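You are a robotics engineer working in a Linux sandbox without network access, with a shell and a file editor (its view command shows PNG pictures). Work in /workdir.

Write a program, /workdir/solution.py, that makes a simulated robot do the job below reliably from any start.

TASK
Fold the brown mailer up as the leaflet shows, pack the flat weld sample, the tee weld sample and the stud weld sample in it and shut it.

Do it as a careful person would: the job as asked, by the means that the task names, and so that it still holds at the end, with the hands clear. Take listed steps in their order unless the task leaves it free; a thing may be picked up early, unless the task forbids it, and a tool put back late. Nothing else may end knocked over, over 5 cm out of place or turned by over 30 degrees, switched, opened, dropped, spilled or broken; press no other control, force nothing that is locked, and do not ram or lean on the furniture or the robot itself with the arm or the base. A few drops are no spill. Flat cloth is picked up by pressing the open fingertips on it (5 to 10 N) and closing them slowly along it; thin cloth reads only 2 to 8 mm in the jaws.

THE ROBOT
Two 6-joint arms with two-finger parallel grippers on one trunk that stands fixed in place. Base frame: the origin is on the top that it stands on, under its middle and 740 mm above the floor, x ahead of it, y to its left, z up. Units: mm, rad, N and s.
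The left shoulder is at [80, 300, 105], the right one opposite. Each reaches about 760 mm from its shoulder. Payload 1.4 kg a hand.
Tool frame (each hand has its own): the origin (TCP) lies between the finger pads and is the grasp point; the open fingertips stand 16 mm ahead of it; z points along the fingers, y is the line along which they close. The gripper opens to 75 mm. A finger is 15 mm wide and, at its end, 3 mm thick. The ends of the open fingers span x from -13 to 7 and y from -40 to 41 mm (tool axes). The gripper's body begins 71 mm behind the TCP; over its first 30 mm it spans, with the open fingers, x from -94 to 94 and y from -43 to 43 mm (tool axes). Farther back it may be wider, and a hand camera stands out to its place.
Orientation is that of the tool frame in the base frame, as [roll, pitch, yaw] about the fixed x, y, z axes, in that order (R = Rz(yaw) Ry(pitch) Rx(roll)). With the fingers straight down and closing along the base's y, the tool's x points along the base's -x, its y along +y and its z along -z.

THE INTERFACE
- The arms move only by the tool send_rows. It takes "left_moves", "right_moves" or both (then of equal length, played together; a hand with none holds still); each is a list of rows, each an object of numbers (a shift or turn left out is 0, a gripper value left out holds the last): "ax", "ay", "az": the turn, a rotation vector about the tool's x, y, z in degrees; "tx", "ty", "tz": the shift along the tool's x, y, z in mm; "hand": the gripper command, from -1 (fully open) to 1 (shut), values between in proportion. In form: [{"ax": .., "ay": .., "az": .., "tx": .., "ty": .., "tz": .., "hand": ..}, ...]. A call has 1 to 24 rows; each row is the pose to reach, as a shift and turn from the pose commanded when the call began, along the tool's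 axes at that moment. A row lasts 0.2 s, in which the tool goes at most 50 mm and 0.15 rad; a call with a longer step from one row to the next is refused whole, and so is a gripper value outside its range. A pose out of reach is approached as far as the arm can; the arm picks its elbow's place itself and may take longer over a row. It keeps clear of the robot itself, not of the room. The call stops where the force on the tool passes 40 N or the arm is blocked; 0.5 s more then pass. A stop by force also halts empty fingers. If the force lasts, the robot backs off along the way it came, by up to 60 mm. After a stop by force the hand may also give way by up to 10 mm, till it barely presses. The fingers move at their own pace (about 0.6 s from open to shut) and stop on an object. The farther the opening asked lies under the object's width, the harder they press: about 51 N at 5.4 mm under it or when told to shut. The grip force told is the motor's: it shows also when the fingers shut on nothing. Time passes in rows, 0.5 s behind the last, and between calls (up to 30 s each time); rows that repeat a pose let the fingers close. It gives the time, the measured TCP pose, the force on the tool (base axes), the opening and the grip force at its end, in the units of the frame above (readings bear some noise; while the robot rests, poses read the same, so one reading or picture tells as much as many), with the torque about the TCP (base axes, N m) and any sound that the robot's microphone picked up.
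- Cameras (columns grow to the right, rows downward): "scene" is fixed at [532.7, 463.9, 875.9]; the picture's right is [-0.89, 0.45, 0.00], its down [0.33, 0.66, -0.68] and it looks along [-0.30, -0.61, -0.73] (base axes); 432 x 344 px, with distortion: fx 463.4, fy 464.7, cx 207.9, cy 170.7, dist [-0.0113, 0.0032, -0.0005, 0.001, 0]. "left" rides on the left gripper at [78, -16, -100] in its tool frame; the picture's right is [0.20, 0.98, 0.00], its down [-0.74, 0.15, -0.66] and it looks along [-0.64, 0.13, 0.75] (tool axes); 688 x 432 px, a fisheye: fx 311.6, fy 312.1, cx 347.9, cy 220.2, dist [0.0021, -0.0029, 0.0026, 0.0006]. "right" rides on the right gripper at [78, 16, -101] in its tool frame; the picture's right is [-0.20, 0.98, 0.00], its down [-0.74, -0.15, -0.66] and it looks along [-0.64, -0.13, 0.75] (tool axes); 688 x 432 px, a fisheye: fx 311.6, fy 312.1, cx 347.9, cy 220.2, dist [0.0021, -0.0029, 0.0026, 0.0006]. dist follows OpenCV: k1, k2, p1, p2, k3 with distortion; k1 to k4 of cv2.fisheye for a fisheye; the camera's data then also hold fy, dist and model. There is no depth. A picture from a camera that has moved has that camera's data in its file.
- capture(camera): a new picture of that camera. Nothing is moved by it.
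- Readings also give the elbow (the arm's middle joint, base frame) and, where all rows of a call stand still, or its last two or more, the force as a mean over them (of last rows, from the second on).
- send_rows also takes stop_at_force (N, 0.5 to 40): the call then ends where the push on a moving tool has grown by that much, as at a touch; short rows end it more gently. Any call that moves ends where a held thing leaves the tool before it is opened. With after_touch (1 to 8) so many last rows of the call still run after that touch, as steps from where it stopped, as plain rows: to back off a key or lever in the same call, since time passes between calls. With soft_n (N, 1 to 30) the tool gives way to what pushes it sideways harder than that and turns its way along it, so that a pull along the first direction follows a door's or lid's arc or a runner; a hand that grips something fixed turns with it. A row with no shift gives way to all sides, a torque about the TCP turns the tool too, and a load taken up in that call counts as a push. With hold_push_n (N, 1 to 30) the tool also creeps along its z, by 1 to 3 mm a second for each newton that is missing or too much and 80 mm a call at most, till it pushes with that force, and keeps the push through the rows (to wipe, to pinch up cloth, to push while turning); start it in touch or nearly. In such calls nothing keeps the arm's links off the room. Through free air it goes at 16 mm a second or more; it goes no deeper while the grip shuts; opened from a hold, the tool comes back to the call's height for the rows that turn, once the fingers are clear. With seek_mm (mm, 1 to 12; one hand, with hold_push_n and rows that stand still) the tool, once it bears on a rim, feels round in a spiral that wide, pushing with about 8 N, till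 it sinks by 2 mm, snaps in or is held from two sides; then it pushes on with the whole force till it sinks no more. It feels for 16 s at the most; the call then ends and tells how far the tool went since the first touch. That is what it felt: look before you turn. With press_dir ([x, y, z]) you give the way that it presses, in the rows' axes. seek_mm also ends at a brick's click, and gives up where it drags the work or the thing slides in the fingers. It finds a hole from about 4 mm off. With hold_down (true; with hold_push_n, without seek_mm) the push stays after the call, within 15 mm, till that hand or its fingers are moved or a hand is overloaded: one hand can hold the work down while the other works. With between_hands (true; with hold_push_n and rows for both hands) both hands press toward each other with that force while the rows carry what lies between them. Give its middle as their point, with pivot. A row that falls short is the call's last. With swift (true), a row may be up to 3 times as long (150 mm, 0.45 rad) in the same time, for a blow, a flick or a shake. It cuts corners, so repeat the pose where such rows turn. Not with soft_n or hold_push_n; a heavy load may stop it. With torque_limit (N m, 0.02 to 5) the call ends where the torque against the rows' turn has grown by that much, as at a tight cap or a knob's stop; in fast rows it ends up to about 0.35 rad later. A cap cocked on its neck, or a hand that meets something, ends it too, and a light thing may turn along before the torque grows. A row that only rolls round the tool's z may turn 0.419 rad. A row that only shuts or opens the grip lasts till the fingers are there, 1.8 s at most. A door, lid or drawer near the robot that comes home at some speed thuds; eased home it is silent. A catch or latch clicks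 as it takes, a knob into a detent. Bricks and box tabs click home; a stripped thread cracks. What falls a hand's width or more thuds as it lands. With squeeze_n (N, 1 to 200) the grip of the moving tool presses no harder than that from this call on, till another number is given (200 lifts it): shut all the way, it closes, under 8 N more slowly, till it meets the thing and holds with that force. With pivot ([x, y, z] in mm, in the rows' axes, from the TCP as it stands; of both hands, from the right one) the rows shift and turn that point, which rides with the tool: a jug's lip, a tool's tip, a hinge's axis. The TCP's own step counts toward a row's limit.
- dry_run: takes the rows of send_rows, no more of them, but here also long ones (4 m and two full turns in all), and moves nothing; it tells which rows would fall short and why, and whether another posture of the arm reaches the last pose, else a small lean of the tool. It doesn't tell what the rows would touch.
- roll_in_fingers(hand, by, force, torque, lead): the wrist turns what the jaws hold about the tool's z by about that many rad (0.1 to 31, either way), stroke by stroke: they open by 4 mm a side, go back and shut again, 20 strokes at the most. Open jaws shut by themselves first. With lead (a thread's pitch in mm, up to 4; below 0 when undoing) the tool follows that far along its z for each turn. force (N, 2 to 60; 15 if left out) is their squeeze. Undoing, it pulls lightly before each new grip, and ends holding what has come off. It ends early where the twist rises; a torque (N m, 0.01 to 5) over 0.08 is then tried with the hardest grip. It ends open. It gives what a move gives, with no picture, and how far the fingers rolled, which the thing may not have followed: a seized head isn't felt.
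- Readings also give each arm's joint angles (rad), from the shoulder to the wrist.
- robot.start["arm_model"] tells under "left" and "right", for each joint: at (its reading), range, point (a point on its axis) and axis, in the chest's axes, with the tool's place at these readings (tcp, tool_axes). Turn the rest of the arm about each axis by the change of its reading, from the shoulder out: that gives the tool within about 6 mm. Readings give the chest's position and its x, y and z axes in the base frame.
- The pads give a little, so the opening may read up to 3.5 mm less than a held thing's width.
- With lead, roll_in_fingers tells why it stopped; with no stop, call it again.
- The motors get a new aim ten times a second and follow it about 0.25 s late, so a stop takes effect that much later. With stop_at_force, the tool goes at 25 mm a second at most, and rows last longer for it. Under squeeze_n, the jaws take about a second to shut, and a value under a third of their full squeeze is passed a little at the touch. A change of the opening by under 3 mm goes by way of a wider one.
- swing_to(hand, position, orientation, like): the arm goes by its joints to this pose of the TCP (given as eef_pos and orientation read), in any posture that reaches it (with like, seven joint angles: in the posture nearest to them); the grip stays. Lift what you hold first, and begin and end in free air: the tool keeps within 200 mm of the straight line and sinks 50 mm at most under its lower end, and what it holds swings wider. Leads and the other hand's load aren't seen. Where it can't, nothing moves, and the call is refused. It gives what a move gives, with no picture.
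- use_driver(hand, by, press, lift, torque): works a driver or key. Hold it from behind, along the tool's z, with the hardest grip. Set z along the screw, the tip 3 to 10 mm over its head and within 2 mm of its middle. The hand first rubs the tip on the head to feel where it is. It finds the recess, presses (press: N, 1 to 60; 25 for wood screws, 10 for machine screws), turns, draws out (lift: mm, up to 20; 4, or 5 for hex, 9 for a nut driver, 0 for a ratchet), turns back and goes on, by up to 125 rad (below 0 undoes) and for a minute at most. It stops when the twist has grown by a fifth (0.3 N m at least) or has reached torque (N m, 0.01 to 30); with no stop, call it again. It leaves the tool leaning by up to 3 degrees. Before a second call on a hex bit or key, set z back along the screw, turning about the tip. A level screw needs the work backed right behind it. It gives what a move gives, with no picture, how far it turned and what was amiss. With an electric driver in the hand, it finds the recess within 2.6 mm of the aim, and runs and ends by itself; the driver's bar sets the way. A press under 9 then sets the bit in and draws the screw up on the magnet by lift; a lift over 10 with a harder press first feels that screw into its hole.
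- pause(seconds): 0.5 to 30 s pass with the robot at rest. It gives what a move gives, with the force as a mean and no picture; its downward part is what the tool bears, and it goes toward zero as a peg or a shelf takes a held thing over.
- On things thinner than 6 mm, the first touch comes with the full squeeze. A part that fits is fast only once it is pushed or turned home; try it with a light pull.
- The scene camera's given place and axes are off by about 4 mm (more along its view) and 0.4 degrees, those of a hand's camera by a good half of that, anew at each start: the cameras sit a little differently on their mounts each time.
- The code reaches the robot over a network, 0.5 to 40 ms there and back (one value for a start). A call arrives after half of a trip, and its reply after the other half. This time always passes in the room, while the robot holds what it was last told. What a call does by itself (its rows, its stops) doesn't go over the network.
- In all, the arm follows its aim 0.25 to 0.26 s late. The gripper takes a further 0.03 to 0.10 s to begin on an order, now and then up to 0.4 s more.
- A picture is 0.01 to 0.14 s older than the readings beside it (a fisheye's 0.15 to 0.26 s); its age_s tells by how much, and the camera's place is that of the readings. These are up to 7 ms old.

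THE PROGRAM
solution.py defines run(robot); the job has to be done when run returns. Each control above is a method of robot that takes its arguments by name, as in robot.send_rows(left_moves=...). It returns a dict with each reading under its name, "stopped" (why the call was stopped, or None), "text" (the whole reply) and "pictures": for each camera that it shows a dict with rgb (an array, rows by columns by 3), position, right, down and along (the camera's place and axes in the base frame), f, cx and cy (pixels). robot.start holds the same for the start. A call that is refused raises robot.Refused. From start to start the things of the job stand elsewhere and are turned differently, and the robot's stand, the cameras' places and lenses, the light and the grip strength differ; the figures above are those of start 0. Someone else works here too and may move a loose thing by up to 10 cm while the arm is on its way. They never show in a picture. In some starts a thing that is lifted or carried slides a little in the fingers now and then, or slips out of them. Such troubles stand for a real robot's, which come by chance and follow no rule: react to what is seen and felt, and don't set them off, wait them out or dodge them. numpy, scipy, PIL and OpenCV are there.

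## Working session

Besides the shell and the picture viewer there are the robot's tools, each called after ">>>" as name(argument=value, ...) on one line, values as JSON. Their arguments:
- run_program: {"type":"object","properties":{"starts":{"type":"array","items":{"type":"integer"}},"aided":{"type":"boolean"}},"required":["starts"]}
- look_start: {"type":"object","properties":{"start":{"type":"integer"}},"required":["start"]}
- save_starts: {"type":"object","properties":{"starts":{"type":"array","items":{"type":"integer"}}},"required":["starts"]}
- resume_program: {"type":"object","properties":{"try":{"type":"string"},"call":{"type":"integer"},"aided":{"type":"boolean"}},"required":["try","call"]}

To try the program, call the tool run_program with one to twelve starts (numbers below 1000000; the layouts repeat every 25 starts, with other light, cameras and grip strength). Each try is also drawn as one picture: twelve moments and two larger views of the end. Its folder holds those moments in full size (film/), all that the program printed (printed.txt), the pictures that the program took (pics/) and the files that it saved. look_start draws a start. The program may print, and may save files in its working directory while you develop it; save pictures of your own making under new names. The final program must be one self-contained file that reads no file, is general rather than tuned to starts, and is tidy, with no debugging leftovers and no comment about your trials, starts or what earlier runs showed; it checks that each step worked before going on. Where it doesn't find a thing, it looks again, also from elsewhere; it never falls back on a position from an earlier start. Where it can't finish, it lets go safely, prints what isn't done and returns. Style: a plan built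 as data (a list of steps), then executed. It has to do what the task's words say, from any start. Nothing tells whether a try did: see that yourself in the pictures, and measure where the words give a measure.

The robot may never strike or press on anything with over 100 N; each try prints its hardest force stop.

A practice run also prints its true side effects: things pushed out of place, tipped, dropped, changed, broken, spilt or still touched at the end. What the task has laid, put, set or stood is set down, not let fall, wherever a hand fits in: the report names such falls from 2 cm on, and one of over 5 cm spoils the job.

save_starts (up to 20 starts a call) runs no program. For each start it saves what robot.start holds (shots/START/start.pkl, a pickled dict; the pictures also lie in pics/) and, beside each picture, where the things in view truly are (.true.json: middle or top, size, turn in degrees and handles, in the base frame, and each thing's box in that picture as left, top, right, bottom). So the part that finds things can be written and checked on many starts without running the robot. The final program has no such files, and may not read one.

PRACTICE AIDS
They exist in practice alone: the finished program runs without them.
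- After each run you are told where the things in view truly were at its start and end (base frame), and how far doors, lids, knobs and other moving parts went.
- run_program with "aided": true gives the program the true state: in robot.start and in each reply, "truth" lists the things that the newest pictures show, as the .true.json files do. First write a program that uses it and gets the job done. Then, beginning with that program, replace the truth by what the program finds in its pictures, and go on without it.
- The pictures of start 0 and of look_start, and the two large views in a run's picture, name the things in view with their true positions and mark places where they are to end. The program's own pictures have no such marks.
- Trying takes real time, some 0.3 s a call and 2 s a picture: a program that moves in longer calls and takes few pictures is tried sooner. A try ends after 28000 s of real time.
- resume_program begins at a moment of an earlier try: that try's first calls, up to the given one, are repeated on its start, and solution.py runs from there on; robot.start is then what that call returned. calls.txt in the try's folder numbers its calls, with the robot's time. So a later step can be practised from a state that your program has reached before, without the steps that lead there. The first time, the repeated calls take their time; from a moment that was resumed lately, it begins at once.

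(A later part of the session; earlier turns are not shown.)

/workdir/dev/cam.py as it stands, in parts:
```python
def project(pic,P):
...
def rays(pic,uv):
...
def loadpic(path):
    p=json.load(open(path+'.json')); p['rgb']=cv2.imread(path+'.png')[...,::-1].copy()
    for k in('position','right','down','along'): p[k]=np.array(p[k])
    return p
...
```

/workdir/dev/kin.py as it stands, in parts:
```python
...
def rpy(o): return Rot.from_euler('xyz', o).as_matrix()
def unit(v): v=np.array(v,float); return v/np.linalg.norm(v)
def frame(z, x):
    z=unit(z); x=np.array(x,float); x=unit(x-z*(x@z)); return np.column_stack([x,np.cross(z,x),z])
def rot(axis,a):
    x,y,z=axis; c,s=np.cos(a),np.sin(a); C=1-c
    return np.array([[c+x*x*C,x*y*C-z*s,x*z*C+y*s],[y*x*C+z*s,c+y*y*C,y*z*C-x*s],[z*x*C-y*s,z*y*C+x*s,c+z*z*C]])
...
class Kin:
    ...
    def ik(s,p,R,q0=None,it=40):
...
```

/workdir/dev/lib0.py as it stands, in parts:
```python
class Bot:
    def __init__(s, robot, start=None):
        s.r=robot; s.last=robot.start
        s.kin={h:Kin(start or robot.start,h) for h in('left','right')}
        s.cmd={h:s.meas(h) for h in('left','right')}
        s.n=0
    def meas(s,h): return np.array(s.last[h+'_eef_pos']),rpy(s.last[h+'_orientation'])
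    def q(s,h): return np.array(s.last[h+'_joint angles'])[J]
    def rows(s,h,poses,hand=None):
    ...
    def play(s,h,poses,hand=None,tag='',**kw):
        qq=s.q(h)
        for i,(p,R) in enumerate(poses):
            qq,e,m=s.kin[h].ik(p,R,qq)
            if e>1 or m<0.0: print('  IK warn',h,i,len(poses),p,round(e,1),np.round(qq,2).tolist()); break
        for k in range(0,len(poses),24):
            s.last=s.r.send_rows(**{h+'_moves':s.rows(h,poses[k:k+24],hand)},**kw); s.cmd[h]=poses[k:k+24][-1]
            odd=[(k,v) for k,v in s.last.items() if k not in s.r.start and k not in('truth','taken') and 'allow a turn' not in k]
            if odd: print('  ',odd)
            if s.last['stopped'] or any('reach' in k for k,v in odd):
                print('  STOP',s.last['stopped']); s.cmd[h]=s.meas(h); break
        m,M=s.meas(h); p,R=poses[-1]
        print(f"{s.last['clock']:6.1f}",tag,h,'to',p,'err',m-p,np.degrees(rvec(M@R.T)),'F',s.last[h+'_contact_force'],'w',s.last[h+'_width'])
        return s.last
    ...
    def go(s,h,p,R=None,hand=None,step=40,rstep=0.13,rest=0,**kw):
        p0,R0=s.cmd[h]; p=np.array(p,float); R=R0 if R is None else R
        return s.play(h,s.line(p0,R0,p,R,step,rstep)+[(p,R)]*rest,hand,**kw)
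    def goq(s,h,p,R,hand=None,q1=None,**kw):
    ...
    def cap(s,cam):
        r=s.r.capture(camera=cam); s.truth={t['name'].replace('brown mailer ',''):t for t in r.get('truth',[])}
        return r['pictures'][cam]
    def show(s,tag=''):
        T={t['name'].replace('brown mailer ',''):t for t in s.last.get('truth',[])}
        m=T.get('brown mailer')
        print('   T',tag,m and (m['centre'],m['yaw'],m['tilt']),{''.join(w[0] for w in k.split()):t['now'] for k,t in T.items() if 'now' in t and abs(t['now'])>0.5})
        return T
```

>>> run_program(starts=[3], aided=true)

```text
start 3: the program ran to its end; ended at 20 s after 14 calls; force stops 0; side effects: none; picture: runs/004_start3/film.png
truly, at the start (base frame, mm): brown mailer middle [223.0, -50.0, 2.0], turned 75.0 degrees; flat weld sample middle [326.0, 233.0, 9.0], turned 83.0 degrees; brown mailer inside top [219.0, -49.0, 3.0], turned 75.0 degrees; tee weld sample middle [134.0, 122.0, 9.0], turned -169.0 degrees; stud weld sample middle [-3.0, 135.0, 11.0], turned 159.0 degrees; brown mailer left front ear middle [274.0, -174.0, 2.0], turned to -0.0 degrees (shut 90.0, open 0.0); brown mailer right inner wall middle [271.0, 130.0, 2.0], turned to -0.0 degrees (shut 90.0, open 0.0); brown mailer right wall top middle [262.0, 98.0, 2.0], turned to -0.0 degrees (shut 90.0, open 0.0); brown mailer left inner wall middle [176.0, -229.0, 2.0], turned to -0.0 degrees (shut 90.0, open 0.0); brown mailer left wall top middle [184.0, -198.0, 2.0], turned to -0.0 degrees (shut 90.0, open 0.0); brown mailer left outer wall middle [193.0, -165.0, 2.0], turned to -0.0 degrees (shut 90.0, open 0.0); brown mailer front wall middle [302.0, -71.0, 2.0], turned to 0.0 degrees (shut 90.0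, open 0.0); brown mailer right front ear middle [328.0, 34.0, 2.0], turned to -0.0 degrees (shut 90.0, open 0.0); brown mailer right outer wall middle [253.0, 65.0, 2.0], turned to -0.0 degrees (shut 90.0, open 0.0); brown mailer right back ear middle [173.0, 75.0, 2.0], turned to 0.0 degrees (shut 90.0, open 0.0); brown mailer left back ear middle [118.0, -133.0, 2.0], turned to 0.0 degrees (shut 90.0, open 0.0)
truly, at the end (base frame, mm): brown mailer middle [223.0, -50.0, 2.0], turned 75.0 degrees; flat weld sample middle [326.0, 233.0, 9.0], turned 83.0 degrees; brown mailer inside top [219.0, -49.0, 3.0], turned 75.0 degrees; tee weld sample middle [134.0, 122.0, 9.0], turned -169.0 degrees; stud weld sample middle [-3.0, 135.0, 11.0], turned 159.0 degrees; brown mailer front wall middle [302.0, -71.0, 2.0], turned to 0.0 degrees (shut 90.0, open 0.0); brown mailer right front ear middle [328.0, 34.0, 2.0], turned to -0.0 degrees (shut 90.0, open 0.0); brown mailer right inner wall middle [271.0, 130.0, 2.0], turned to -0.0 degrees (shut 90.0, open 0.0); brown mailer right wall top middle [262.0, 98.0, 2.0], turned to -0.0 degrees (shut 90.0, open 0.0); brown mailer right outer wall middle [253.0, 65.0, 2.0], turned to -0.0 degrees (shut 90.0, open 0.0); brown mailer right back ear middle [173.0, 75.0, 2.0], turned to 0.0 degrees (shut 90.0, open 0.0); brown mailer left front ear middle [274.0, -174.0, 2.0], turned to -0.0 degrees (shut 90.0, open 0.0); brown mailer back wall middle [144.0, -29.0, 2.0], turned to -0.0 degrees (shut 90.0, open 0.0); brown mailer left outer wall middle [193.0, -165.0, 2.0], turned to -0.0 degrees (shut 90.0, open 0.0); brown mailer left wall top middle [184.0, -198.0, 2.0], turned to -0.0 degrees (shut 90.0, open 0.0); brown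 mailer left back ear middle [118.0, -133.0, 2.0], turned to 0.0 degrees (shut 90.0, open 0.0)
truly, parts that move: brown mailer left front ear turns from 90 (shut) to 0 (open) degrees: -0 at the start, -0 to -0 on the way, -0 at the end; brown mailer right inner wall turns from 90 (shut) to 0 (open) degrees: -0 at the start, -0 to -0 on the way, -0 at the end; brown mailer right wall top turns from 90 (shut) to 0 (open) degrees: -0 at the start, -0 to -0 on the way, -0 at the end; brown mailer left inner wall turns from 90 (shut) to 0 (open) degrees: -0 at the start, -0 to -0 on the way, -0 at the end; brown mailer left wall top turns from 90 (shut) to 0 (open) degrees: -0 at the start, -0 to -0 on the way, -0 at the end; brown mailer left outer wall turns from 90 (shut) to 0 (open) degrees: -0 at the start, -0 to -0 on the way, -0 at the end; brown mailer front wall turns from 90 (shut) to 0 (open) degrees: 0 at the start, 0 to 0 on the way, 0 at the end; brown mailer right front ear turns from 90 (shut) to 0 (open) degrees: -0 at the start, -0 to -0 on the way, -0 at the end
[-128.7 -211.2  330.4]
   2.1  right to [ 268.9 -300.2  330.4] err [-3.6 -0.5 -5.4] [ 0.1  1.4 -0.3] F [-1.3, -1.5, 3.7] w 75.0
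   6.4  right to [ -29.3 -200.4  226.7] err [1.4 2.4 3.8] [ 0.8  0.2 -0. ] F [0.6, 1.2, 3.0] w 75.0
   9.3  right to [ 174.7 -155.6  190. ] err [ 0.6  2.3 -1.1] [ 0.3 -0.6  0.3] F [-2.8, -2.6, -4.4] w 75.0
  11.5  right to [330. -20. 120.] err [-0.8 -2.7  0.4] [-1.1 -0.4  1.1] F [-4.8, -3.1, -3.0] w 0.0
  14.9  left to [330. 100. 130.] err [-2.7  3.8 -3.3] [1.3 1.4 1.2] F [5.3, -0.1, 1.9] w 75.0
  18.2  right to [330. -20. 120.] err [-3.4 -0.3 -1.8] [-0.1  1.  -0.4] F [5.4, 3.2, 1.1] w 0.0
   [('left_mean force', [4.7, -0.6, 0.97]), ('right_mean force', [-1.8, -2.66, -2.31])]
  20.0  right to [330. -20. 120.] err [-1.7  0.8 -0.2] [-0.1  0.4 -0.2] F [-2.9, -2.8, -2.3] w 75.0
```

```bash
cd /workdir/runs/004_start3/pics; ls *.png; cat > /workdir/dev/mont <<'E'
#!/usr/bin/env python3
# mont cols scale files... -> /tmp/m.png
import sys,cv2,numpy as np,os
c=int(sys.argv[1]); s=float(sys.argv[2]); ims=[]
for f in sys.argv[3:]:
    im=cv2.imread(f); im=cv2.resize(im,None,fx=s,fy=s,interpolation=cv2.INTER_AREA if s<1 else cv2.INTER_CUBIC)
    cv2.putText(im,os.path.basename(f)[:-4],(3,14),0,0.5,(0,255,255),1); ims.append(im)
H=max(i.shape[0] for i in ims); W=max(i.shape[1] for i in ims); r=-(-len(ims)//c)
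out=np.zeros((H*r,W*c,3),np.uint8)
for k,i in enumerate(ims): out[k//c*H:k//c*H+i.shape[0],k%c*W:k%c*W+i.shape[1]]=i
cv2.imwrite('/tmp/m.png',out)
E
chmod +x /workdir/dev/mont; /workdir/dev/mont 2 1.2 $(ls *.png | grep -v -e ^000 -e scene)
```

```text
000_left.png
000_right.png
000_scene.png
004_right.png
006_right.png
009_right.png
011_left.png
014_left.png
016_left.png
017_scene.png
```

View /tmp/m.png

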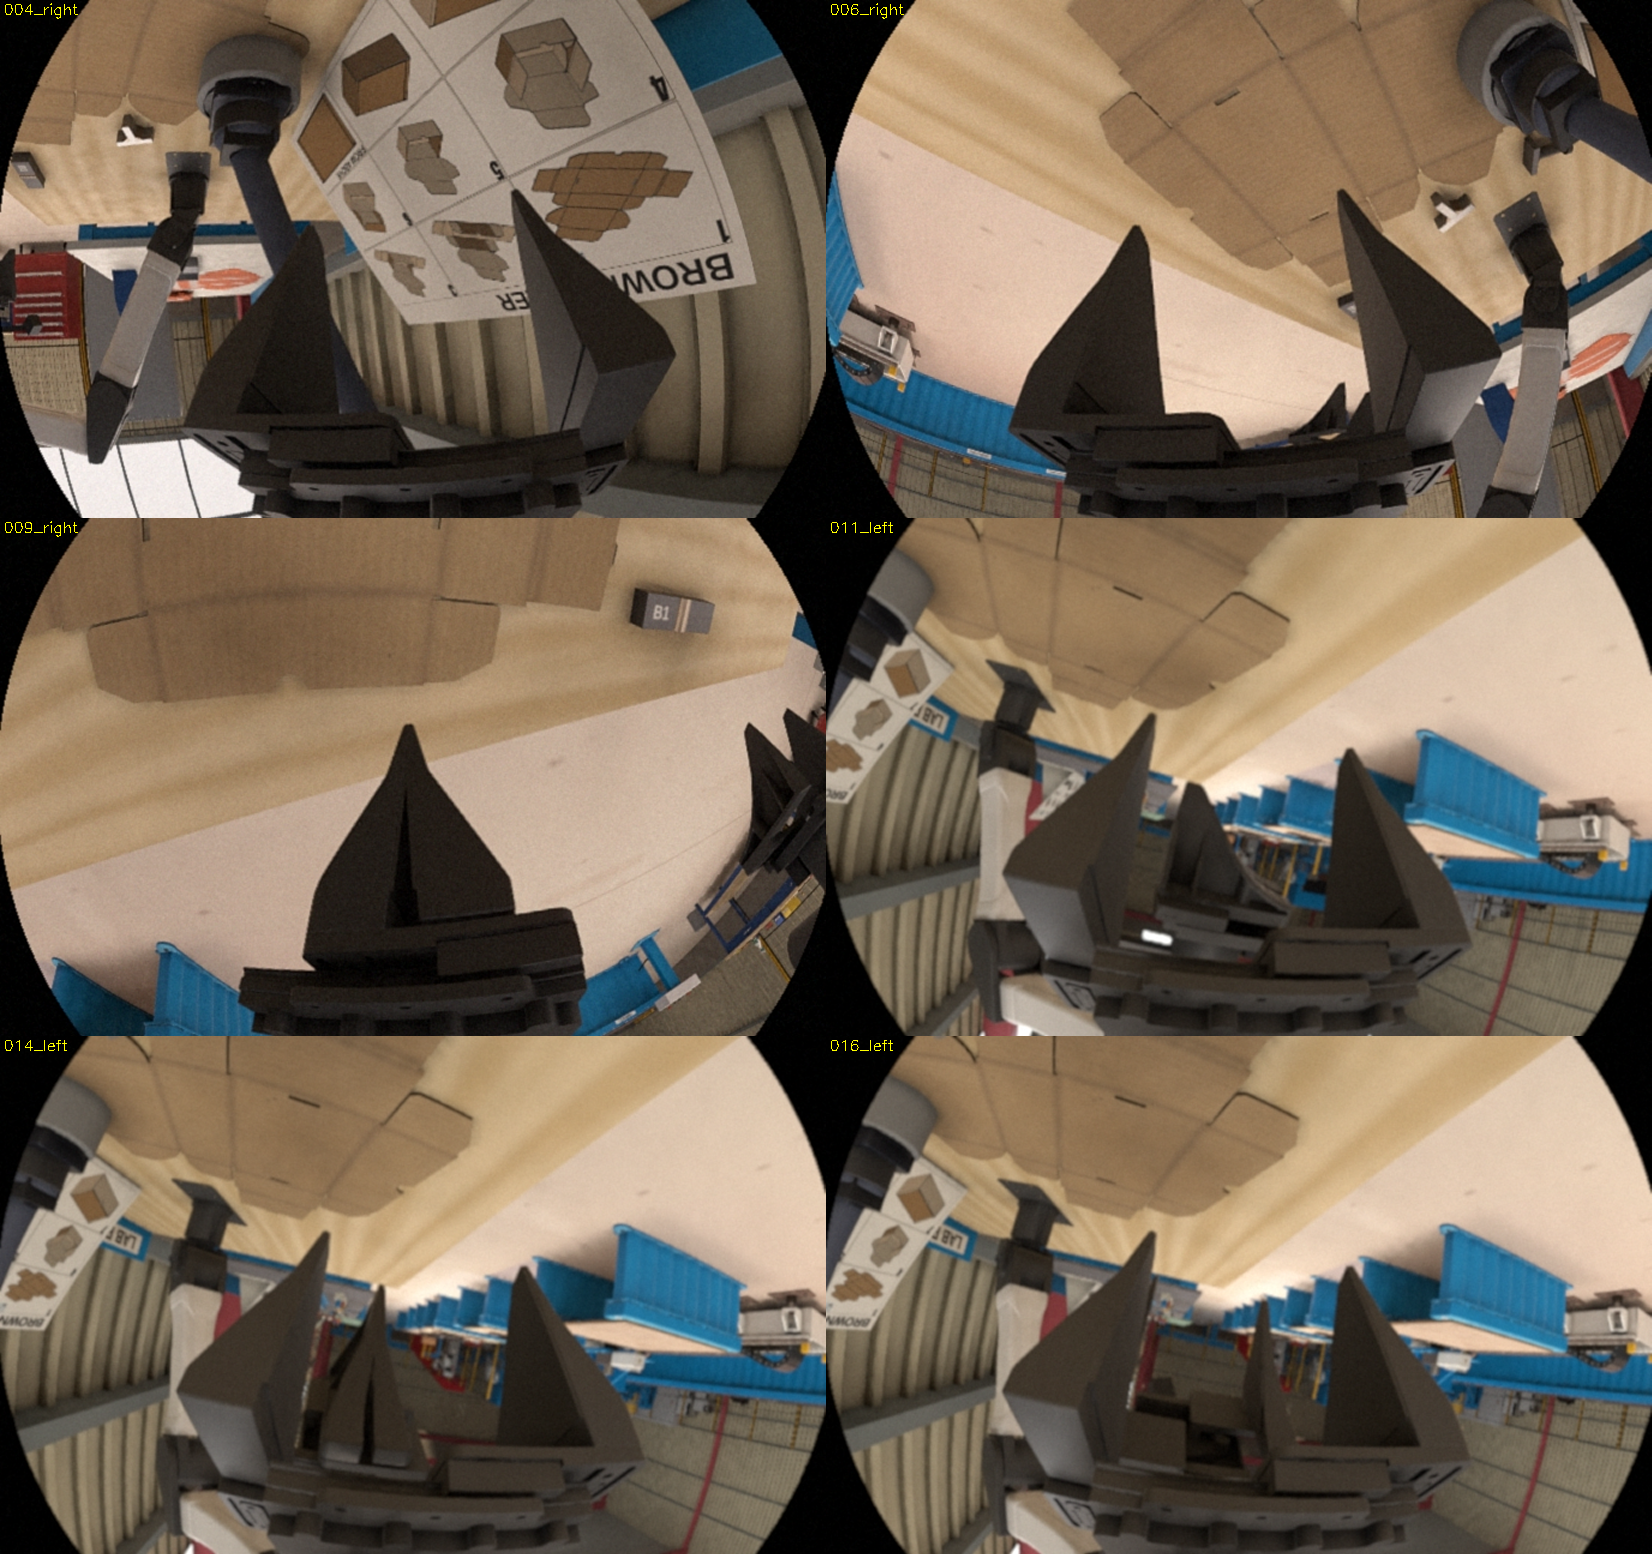

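```bash
cd /workdir; cat > /tmp/t.py <<'E'
exec(open('dev/kin.py').read());exec(open('dev/cam.py').read())
p=loadpic('runs/004_start3/pics/004_right')
c=rays(p,[430,120]); F=frame(c,np.cross(c,[0,0,1]))
u,v=np.meshgrid(np.linspace(-0.95,0.75,900),np.linspace(-0.6,0.55,640))
P=p['position']+100*(u[...,None]*F[:,0]+v[...,None]*F[:,1]+F[:,2]); uv=project(p,P).astype(np.float32)
a=cv2.remap(p['rgb'],uv[...,0],uv[...,1],cv2.INTER_CUBIC)[...,::-1]
im=cv2.imread('shots/6/pics/000_scene.png')[0:220,270:432]; im=cv2.resize(im,None,fx=640/220,fy=640/220,interpolation=cv2.INTER_CUBIC)
im2=cv2.imread('shots/19/pics/000_scene.png')[20:190,0:170]; im2=cv2.resize(im2,None,fx=640/170,fy=640/170,interpolation=cv2.INTER_CUBIC)
cv2.imwrite('/tmp/m.png',np.hstack([a,im,im2]))
E
python3 /tmp/t.py
```

```text
(no output)
```

View /tmp/m.png

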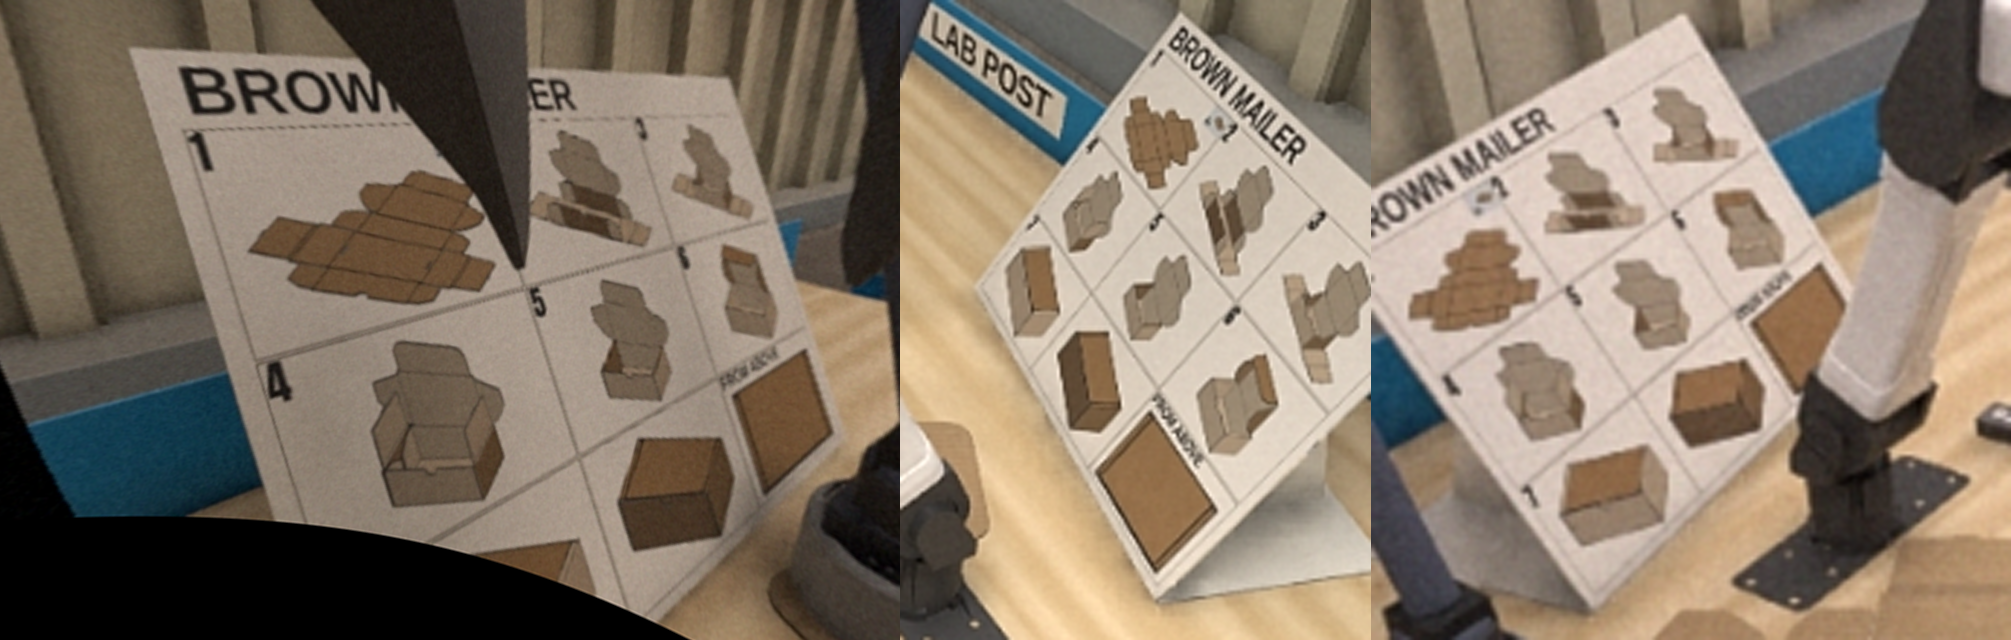

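```bash
cd /workdir; cat > /tmp/t.py <<'E'
exec(open('dev/kin.py').read());exec(open('dev/cam.py').read())
def toolcam(p,h):
    s=1 if h=='right' else -1
    q=dict(p); q['position']=np.array([78,16*s,-100.5]); al=unit([-0.64,-0.13*s,0.75]); r=unit([-0.2*s,0.98,0]); r=unit(r-al*(r@al))
    q['along']=al;q['right']=r;q['down']=np.cross(al,r); return q
out=[]
for f,h,ys in(('006_right','right',(-37.5,37.5)),('009_right','right',(0,)),('011_left','left',(-37.5,37.5))):
    p=toolcam(loadpic('runs/004_start3/pics/'+f),h); im=cv2.resize(p['rgb'],None,fx=2,fy=2,interpolation=cv2.INTER_CUBIC)
    im=(255*(im/255.)**0.55).astype(np.uint8)
    for y in ys:
        for z in (16,0,-20,-40,-60):
            for x,c in((0,(255,0,0)),(7,(0,255,0)),(-13,(0,0,255))):
                u=project(p,[x,y,z])*2+0.5; cv2.circle(im,(int(u[0]),int(u[1])),2,c,-1)
    out.append(im[260:800,300:1120])
cv2.imwrite('/tmp/m.png',np.hstack(out[:2])[...,::-1])
d=pickle.load(open('shots/3/start.pkl','rb'))
for h in('left','right'):
    R=rpy(d[h+'_orientation']); p=d['pictures'][h]; print(R.T@(p['position']-d[h+'_eef_pos']),[np.round(R.T@p[k],3).tolist() for k in('right','down','along')])
E
python3 /tmp/t.py
```

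```text
[  78.4  -16.8 -100. ] [[0.202, 0.979, 0.001], [-0.738, 0.153, -0.657], [-0.643, 0.132, 0.754]]
[  77.9   15.7 -100.8] [[-0.202, 0.979, 0.0], [-0.738, -0.152, -0.657], [-0.644, -0.133, 0.754]]
```

View /tmp/m.png

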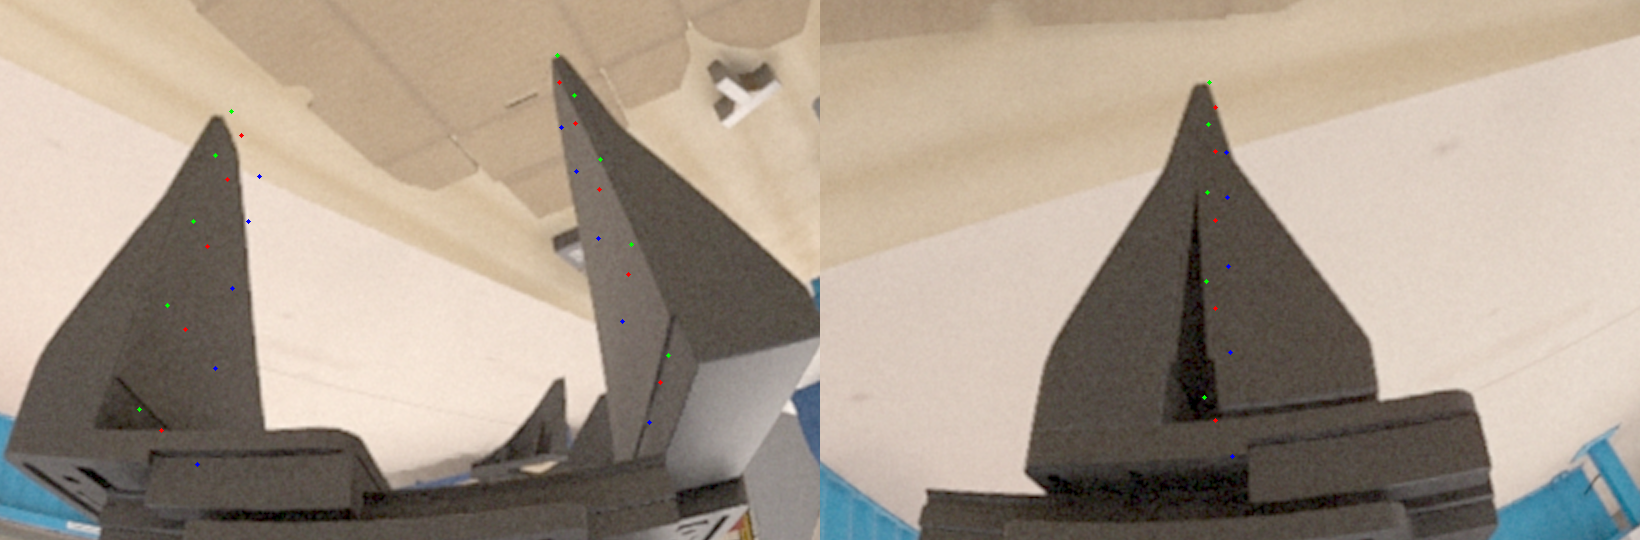

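```bash
cd /workdir; cat >> dev/lib0.py <<'E'
TIP=np.array([5.,0,16])
class Mail:
    def __init__(s,c,yaw): s.c=np.array([c[0],c[1],0.]); s.R=rot([0,0,1],np.radians(yaw))
    def p(s,*v): return s.c+s.R@np.array(v,float)
    def d(s,*v): return s.R@np.array(v,float)
    def F(s,z,x): return frame(s.d(*z),s.d(*x))
    def pose(s,tip,R,y=0): return s.p(*tip)-R@(TIP+[0,y,0]),R
    def tip(s,b,h,y=0): p,R=b.meas(h); return s.R.T@(p+R@(TIP+[0,y,0])-s.c)
def sd(a): return np.sin(np.radians(a))
def cd(a): return np.cos(np.radians(a))
E
dev/mk <<'E'
def run(robot):
    b=Bot(robot); M=Mail([223,-50],75)
    RL=M.F([-0.5,0,-0.87],[1,0,0])
    b.goq('left',*M.pose((65,25,30),RL),hand=1)
    for z in (15,10,6,3,0,-3,-6):
        b.go('left',*M.pose((65,25,z),RL),rest=1); print('    tip',M.tip(b,'left'))
    b.cap('left')
    RR=M.F([0,sd(20),-cd(20)],[0,1,0])
    b.goq('right',*M.pose((-45,-125,30),RR),hand=1)
    for z in (15,10,6,3,0,-3):
        b.go('right',*M.pose((-45,-125,z),RR),rest=1); print('    tip',M.tip(b,'right'))
    b.cap('right'); b.cap('left')
    for y in (-118,-113,-108,-104,-100):
        b.go('right',*M.pose((-45,y,-2),RR),rest=1); print('    tip',M.tip(b,'right')); b.show()
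    b.cap('right')
    for a in (5,10,15,25,40,60,90):
        b.go('right',*M.pose((-45,-51.5-48*cd(a),48*sd(a)),RR),step=5); print('    tip',M.tip(b,'right')); b.show()
        if a in(15,60): b.cap('left')
    b.go('right',*M.pose((-45,-130,50),RR),step=15); b.show()
    b.cap('right')
E
```

```text
(no output)
```

>>> run_program(starts=[3], aided=true)

```text
start 3: the program ran to its end; ended at 31 s after 35 calls; force stops 1, the hardest at 44 N; side effects: post box is still touched; post box right side is still touched; picture: runs/005_start3/film.png
truly, at the start (base frame, mm): brown mailer middle [223.0, -50.0, 2.0], turned 75.0 degrees; flat weld sample middle [326.0, 233.0, 9.0], turned 83.0 degrees; brown mailer inside top [219.0, -49.0, 3.0], turned 75.0 degrees; tee weld sample middle [134.0, 122.0, 9.0], turned -169.0 degrees; stud weld sample middle [-3.0, 135.0, 11.0], turned 159.0 degrees; brown mailer left front ear middle [274.0, -174.0, 2.0], turned to -0.0 degrees (shut 90.0, open 0.0); brown mailer right inner wall middle [271.0, 130.0, 2.0], turned to -0.0 degrees (shut 90.0, open 0.0); brown mailer right wall top middle [262.0, 98.0, 2.0], turned to -0.0 degrees (shut 90.0, open 0.0); brown mailer left inner wall middle [176.0, -229.0, 2.0], turned to -0.0 degrees (shut 90.0, open 0.0); brown mailer left wall top middle [184.0, -198.0, 2.0], turned to -0.0 degrees (shut 90.0, open 0.0); brown mailer left outer wall middle [193.0, -165.0, 2.0], turned to -0.0 degrees (shut 90.0, open 0.0); brown mailer front wall middle [302.0, -71.0, 2.0], turned to 0.0 degrees (shut 90.0, open 0.0); brown mailer right front ear middle [328.0, 34.0, 2.0], turned to -0.0 degrees (shut 90.0, open 0.0); brown mailer right outer wall middle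 [253.0, 65.0, 2.0], turned to -0.0 degrees (shut 90.0, open 0.0); brown mailer right back ear middle [173.0, 75.0, 2.0], turned to 0.0 degrees (shut 90.0, open 0.0); brown mailer left back ear middle [118.0, -133.0, 2.0], turned to 0.0 degrees (shut 90.0, open 0.0)
truly, at the end (base frame, mm): brown mailer middle [223.0, -51.0, 2.0], turned 75.0 degrees; flat weld sample middle [326.0, 233.0, 9.0], turned 83.0 degrees; brown mailer inside top [219.0, -50.0, 3.0], turned 75.0 degrees; tee weld sample middle [134.0, 122.0, 9.0], turned -169.0 degrees; stud weld sample middle [-3.0, 135.0, 11.0], turned 159.0 degrees; brown mailer right outer wall middle [254.0, 64.0, 2.0], turned to 0.5 degrees (shut 90.0, open 0.0); brown mailer right back ear middle [173.0, 74.0, 2.0], turned to 0.6 degrees (shut 90.0, open 0.0); brown mailer right wall top middle [262.0, 97.0, 2.0], turned to -0.0 degrees (shut 90.0, open 0.0); brown mailer front wall middle [302.0, -71.0, 2.0], turned to 0.0 degrees (shut 90.0, open 0.0); brown mailer right inner wall middle [271.0, 129.0, 2.0], turned to -0.0 degrees (shut 90.0, open 0.0); brown mailer right front ear middle [329.0, 33.0, 2.0], turned to 0.5 degrees (shut 90.0, open 0.0); brown mailer left front ear middle [274.0, -175.0, 2.0], turned to -0.0 degrees (shut 90.0, open 0.0); brown mailer back wall middle [144.0, -30.0, 2.0], turned to 0.1 degrees (shut 90.0, open 0.0); brown mailer right lid wing middle [91.0, 87.0, 2.0], turned to 0.3 degrees (shut 90.0, open 0.0); brown mailer lid middle [66.0, -9.0, 2.0], turned to -0.0 degrees (shut 90.0, open 0.0); brown mailer left outer wall middle [193.0, -166.0, 2.0], turned to -0.0 degrees (shut 90.0, open 0.0)
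truly, parts that move: brown mailer left front ear turns from 90 (shut) to 0 (open) degrees: -0 at the start, -0 to -0 on the way, -0 at the end; brown mailer right inner wall turns from 90 (shut) to 0 (open) degrees: -0 at the start, -0 to -0 on the way, -0 at the end; brown mailer right wall top turns from 90 (shut) to 0 (open) degrees: -0 at the start, -0 to -0 on the way, -0 at the end; brown mailer left inner wall turns from 90 (shut) to 0 (open) degrees: -0 at the start, -0 to -0 on the way, -0 at the end; brown mailer left wall top turns from 90 (shut) to 0 (open) degrees: -0 at the start, -0 to -0 on the way, -0 at the end; brown mailer left outer wall turns from 90 (shut) to 0 (open) degrees: -0 at the start, -0 to -0 on the way, -0 at the end; brown mailer front wall turns from 90 (shut) to 0 (open) degrees: 0 at the start, 0 to 0 on the way, 0 at the end; brown mailer right front ear turns from 90 (shut) to 0 (open) degrees: -0 at the start, -0 to 0.5 on the way, 0.5 at the end
far', '1, the hardest at 44 N')]
  20.3  right to [ 325.5 -124.1   11.3] err [11.7 -3.4  4.3] [-0.2 -3.3  0.5] F [13.4, -5.5, 19.2] w 0.0
    tip [ -45.2 -121.     1.7]
   T  ([223.0, -50.0, 2.0], 75.0, 0) {'rbe': 0.6}
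   [('stops so far', '1, the hardest at 44 N')]
  21.2  right to [ 321.6 -123.    11.3] err [15.1 -4.2  4. ] [-0.5 -4.   0.6] F [14.7, -7.0, 21.2] w 0.0
    tip [ -45.1 -120.6    1.3]
   T  ([223.0, -50.0, 2.0], 75.0, 0) {'rbe': 0.6}
   [('stops so far', '1, the hardest at 44 N')]
  22.1  right to [ 317.8 -122.    11.3] err [18.4 -5.1  3.7] [-0.6 -5.   0.7] F [16.2, -8.0, 24.2] w 0.0
    tip [ -45.1 -120.3    0.8]
   T  ([223.0, -50.0, 2.0], 75.0, 0) {'rbe': 0.6}
   [('stops so far', '1, the hardest at 44 N')]
  23.1  right to [ 317.1 -121.8   17.5] err [19.5 -5.5 -1.5] [-0.7 -5.5  0.8] F [12.7, -6.3, 15.0] w 0.0
    tip [ -45.2 -120.9    1.8]
   T  ([223.0, -50.0, 2.0], 75.0, 0) {'rbe': 0.6}
   [('stops so far', '1, the hardest at 44 N')]
  23.8  right to [ 316.6 -121.7   21.7] err [ 8.  -1.6 -3. ] [-0.3 -2.8  0.7] F [-1.4, -0.1, 0.5] w 0.0
    tip [ -44.5 -107.6    4.9]
   T  ([223.0, -50.0, 2.0], 75.0, 0) {'rbe': 0.6}
   [('stops so far', '1, the hardest at 44 N')]
  24.5  right to [ 315.7 -121.4   25.7] err [ 0.6 -1.2 -2.1] [-0.2 -0.5  0.4] F [0.0, -0.8, -2.1] w 0.0
    tip [-46.1 -98.9  10.2]
   T  ([223.0, -50.0, 2.0], 75.0, 0) {'rbe': 0.6}
   [('stops so far', '1, the hardest at 44 N')]
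  25.5  right to [ 312.9 -120.7   33.6] err [ 0.9 -1.2 -3.1] [-0.3 -0.5  0.5] F [0.3, -0.4, -4.6] w 0.0
    tip [-46.1 -96.3  17.1]
   T  ([223.0, -50.0, 2.0], 75.0, 0) {'rbe': 0.6}
   [('stops so far', '1, the hardest at 44 N')]
  26.6  right to [ 306.4 -118.9   44.2] err [ 1.9 -1.1 -3.1] [-0.2 -0.5  0.4] F [6.5, 1.9, -1.3] w 0.0
    tip [-45.6 -90.5  27.7]
   T  ([223.0, -51.0, 2.0], 75.0, 0) {'rbe': 0.6}
   [('stops so far', '1, the hardest at 44 N')]
  27.9  right to [ 294.1 -115.6   54.9] err [ 2.2 -0.6 -1.9] [-0.1 -0.6  0.5] F [7.1, 2.2, -0.3] w 0.0
    tip [-45.1 -77.9  39.6]
   T  ([223.0, -51.0, 2.0], 75.0, 0) {'rbe': 0.6}
   [('stops so far', '1, the hardest at 44 N')]
  29.5  right to [ 270.9 -109.4   61.3] err [-1.2 -2.2 -1.4] [-0.6  0.3  0.4] F [6.3, 1.9, -0.1] w 0.0
    tip [-47.6 -50.9  46.6]
   T  ([223.0, -51.0, 2.0], 75.0, 0) {'rbe': 0.6}
   [('stops so far', '1, the hardest at 44 N')]
  31.2  right to [ 346.7 -129.7   63.3] err [1.9 3.5 0.6] [ 0.5 -0.8 -0.6] F [-7.3, -2.0, 0.0] w 0.0
   T  ([223.0, -51.0, 2.0], 75.0, 0) {'rbe': 0.6}
```

```bash
cd /workdir/runs/005_start3; grep -v "stops so far\|mean force\|  T " printed.txt | head -42 | cut -c1-170; cd pics; /workdir/dev/mont 3 0.85 $(ls *.png | grep -v -e ^000 -e scene)
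```

```text
   3.6  left to [216.6  22.8  46.4] err [0.7 3.8 0.7] [1.4 0.4 1.3] F [3.7, -4.0, 0.6] w 0.0
   4.5  left to [216.6  22.8  31.4] err [0.2 4.1 2.5] [ 0.6 -0.1  0.5] F [0.2, -0.5, 3.3] w 0.0
    tip [69.2 25.9 17.5]
   5.4  left to [216.6  22.8  26.4] err [1.  2.9 2.5] [ 0.5 -0.   0.5] F [-2.1, 1.4, 3.7] w 0.0
    tip [68.2 24.8 12.5]
   6.3  left to [216.6  22.8  22.4] err [0.7 2.2 5.5] [ 0.4 -0.1  0.3] F [-0.1, 0.8, 15.2] w 0.0
    tip [67.4 24.9 11.5]
   7.3  left to [216.6  22.8  19.4] err [0.1 2.4 7.1] [0.2 0.1 0.3] F [-1.3, 5.1, 25.1] w 0.0
    tip [67.4 25.6 10.1]
   8.2  left to [216.6  22.8  16.4] err [-0.4  3.1  7.5] [0.3 0.2 0.4] F [-2.3, 6.1, 28.5] w 0.0
    tip [68.  26.3  7.5]
   9.1  left to [216.6  22.8  13.4] err [-2.1  4.5  8.3] [0.6 0.5 0.3] F [1.3, 7.6, 34.0] w 0.0
    tip [69.  28.4  5.3]
  STOP stopped in row 2 (left hand): the force on the tool passed its limit at 44 N (the readings are from after the stop); the commanded pose is now the measured one
  10.1  left to [216.6  22.8  10.4] err [-1.3  2.3 17.3] [-0.3  0.3  0.5] F [-1.5, 5.4, 19.9] w 0.1
    tip [66.8 26.9 11.4]
  11.9  right to [ 341.9 -128.5   43.3] err [-0.8 -3.6  3.4] [-0.2 -0.3  1.4] F [0.2, 0.2, 2.5] w 0.0
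  12.8  right to [ 341.9 -128.5   28.3] err [-1.1 -1.1  2.7] [-0.3 -0.   0.4] F [-3.4, -1.1, 0.8] w 0.0
    tip [ -46.5 -124.2   17.7]
  13.7  right to [ 341.9 -128.5   23.3] err [-0.7 -0.8  2.3] [-0.2 -0.2  0.4] F [0.0, -0.1, 2.8] w 0.0
    tip [ -46.1 -124.6   12.2]
  14.7  right to [ 341.9 -128.5   19.3] err [ 0.4 -0.8  2.6] [-0.4 -0.1  0.4] F [-0.5, 0.7, 2.0] w 0.0
    tip [ -45.9 -125.6    8.5]
  15.6  right to [ 341.9 -128.5   16.3] err [ 0.7 -0.5  2.1] [-0.2 -0.2  0.4] F [-1.2, -0.4, 2.6] w 0.0
    tip [ -45.5 -125.9    5. ]
  16.5  right to [ 341.9 -128.5   13.3] err [-0.1  0.3  4.2] [0.1 0.1 0.2] F [6.7, 0.0, 8.1] w 0.0
    tip [ -44.8 -124.8    4.2]
  17.4  right to [ 341.9 -128.5   10.3] err [-0.2  0.1  6.7] [ 0.5  0.3 -0.2] F [9.7, -0.3, 13.2] w 0.0
    tip [ -44.9 -124.7    3.7]
  18.4  right to [ 335.2 -126.6   11.3] err [ 5.2 -1.   5.7] [ 0.6 -1.4 -0. ] F [10.7, -2.8, 15.1] w 0.0
    tip [ -44.3 -123.6    3.5]
  19.3  right to [ 330.3 -125.3   11.3] err [ 8.4 -2.4  5.1] [ 0.1 -2.3  0.3] F [11.8, -3.7, 15.1] w 0.0
    tip [ -45.  -122.2    2.7]
  20.3  right to [ 325.5 -124.1   11.3] err [11.7 -3.4  4.3] [-0.2 -3.3  0.5] F [13.4, -5.5, 19.2] w 0.0
    tip [ -45.2 -121.     1.7]
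  21.2  right to [ 321.6 -123.    11.3] err [15.1 -4.2  4. ] [-0.5 -4.   0.6] F [14.7, -7.0, 21.2] w 0.0
    tip [ -45.1 -120.6    1.3]
  22.1  right to [ 317.8 -122.    11.3] err [18.4 -5.1  3.7] [-0.6 -5.   0.7] F [16.2, -8.0, 24.2] w 0.0
    tip [ -45.1 -120.3    0.8]
  23.1  right to [ 317.1 -121.8   17.5] err [19.5 -5.5 -1.5] [-0.7 -5.5  0.8] F [12.7, -6.3, 15.0] w 0.0
    tip [ -45.2 -120.9    1.8]
  23.8  right to [ 316.6 -121.7   21.7] err [ 8.  -1.6 -3. ] [-0.3 -2.8  0.7] F [-1.4, -0.1, 0.5] w 0.0
```

View /tmp/m.png

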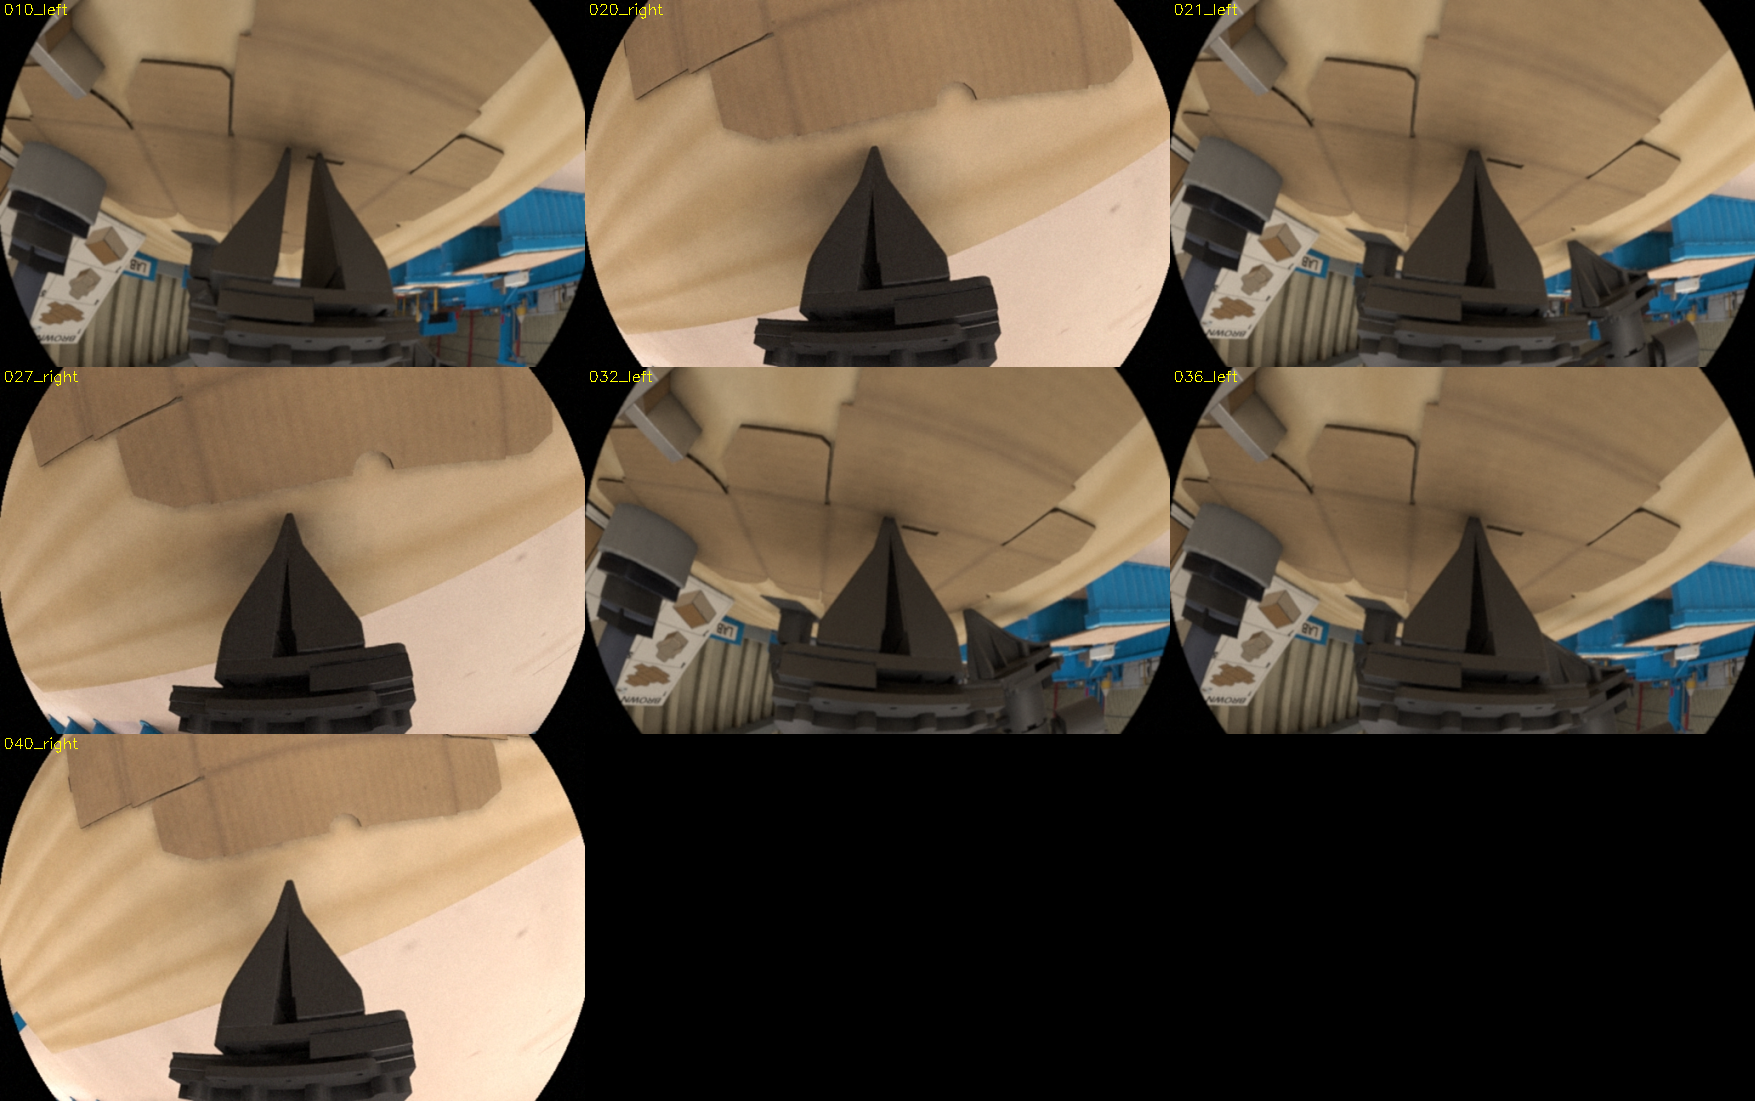

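```bash
cd /workdir
python3 - <<'E'
s=open('dev/lib0.py').read()
s=s.replace("class Bot:","LOG=open('log.txt','w')\ndef print(*a): LOG.write(' '.join(str(x) for x in a)+'\\n'); LOG.flush()\nclass Bot:")
s=s.replace("and 'allow a turn' not in k]","and 'allow a turn' not in k and 'mean force' not in k and 'stops so far' not in k]")
s=s.replace("        return r['pictures'][cam]","""        s.shots.append(dict(cam=cam,pic={k:v for k,v in r['pictures'][cam].items() if k!='rgb'},last={k:v for k,v in s.last.items() if k not in('pictures','text')},truth=s.truth))
        pickle.dump(dict(start={k:v for k,v in s.r.start.items() if k!='pictures'},shots=s.shots),open('shots.pkl','wb'))
        return r['pictures'][cam]""").replace("s.n=0","s.n=0; s.shots=[]")
open('dev/lib0.py','w').write(s)
E
dev/mk <<'E'
def run(robot):
    b=Bot(robot); m=[t for t in robot.start['truth'] if t['name']=='brown mailer'][0]; M=Mail(m['centre'],m['yaw'])
    rng=np.random.default_rng(int(m['yaw']))
    for h,sg in(('right',-1),('left',1)):
        k=b.kin[h]; n=0
        while n<16:
            tip=np.array([rng.uniform(170,340),rng.uniform(-170,130),rng.uniform(45,170)])
            t=rng.uniform(0,45); a=rng.uniform(0,360); z=[sd(t)*cd(a),sd(t)*sd(a),-cd(t)]
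            a=rng.uniform(0,360); R=frame(z,[cd(a),sd(a),0]); p=tip-R@TIP
            q,e,mg=k.ik(p,R,it=80)
            cam=p+R@[78,0,-100]; al=R@[-0.64,0,0.75]; d=unit(M.p(0,20,0)-cam)
            if e>1 or mg<0.1 or d@al<cd(30) or cam[0]<130 or cam[2]<110: continue
            b.goq(h,p,R,hand=1 if n%4 else -1,q1=q); b.go(h,p,R,rest=2); b.cap(h); n+=1
        b.goq(h,[400,300*sg,140],frame([0,0,-1],[-1,0,0]))
E
```

```text
(no output)
```

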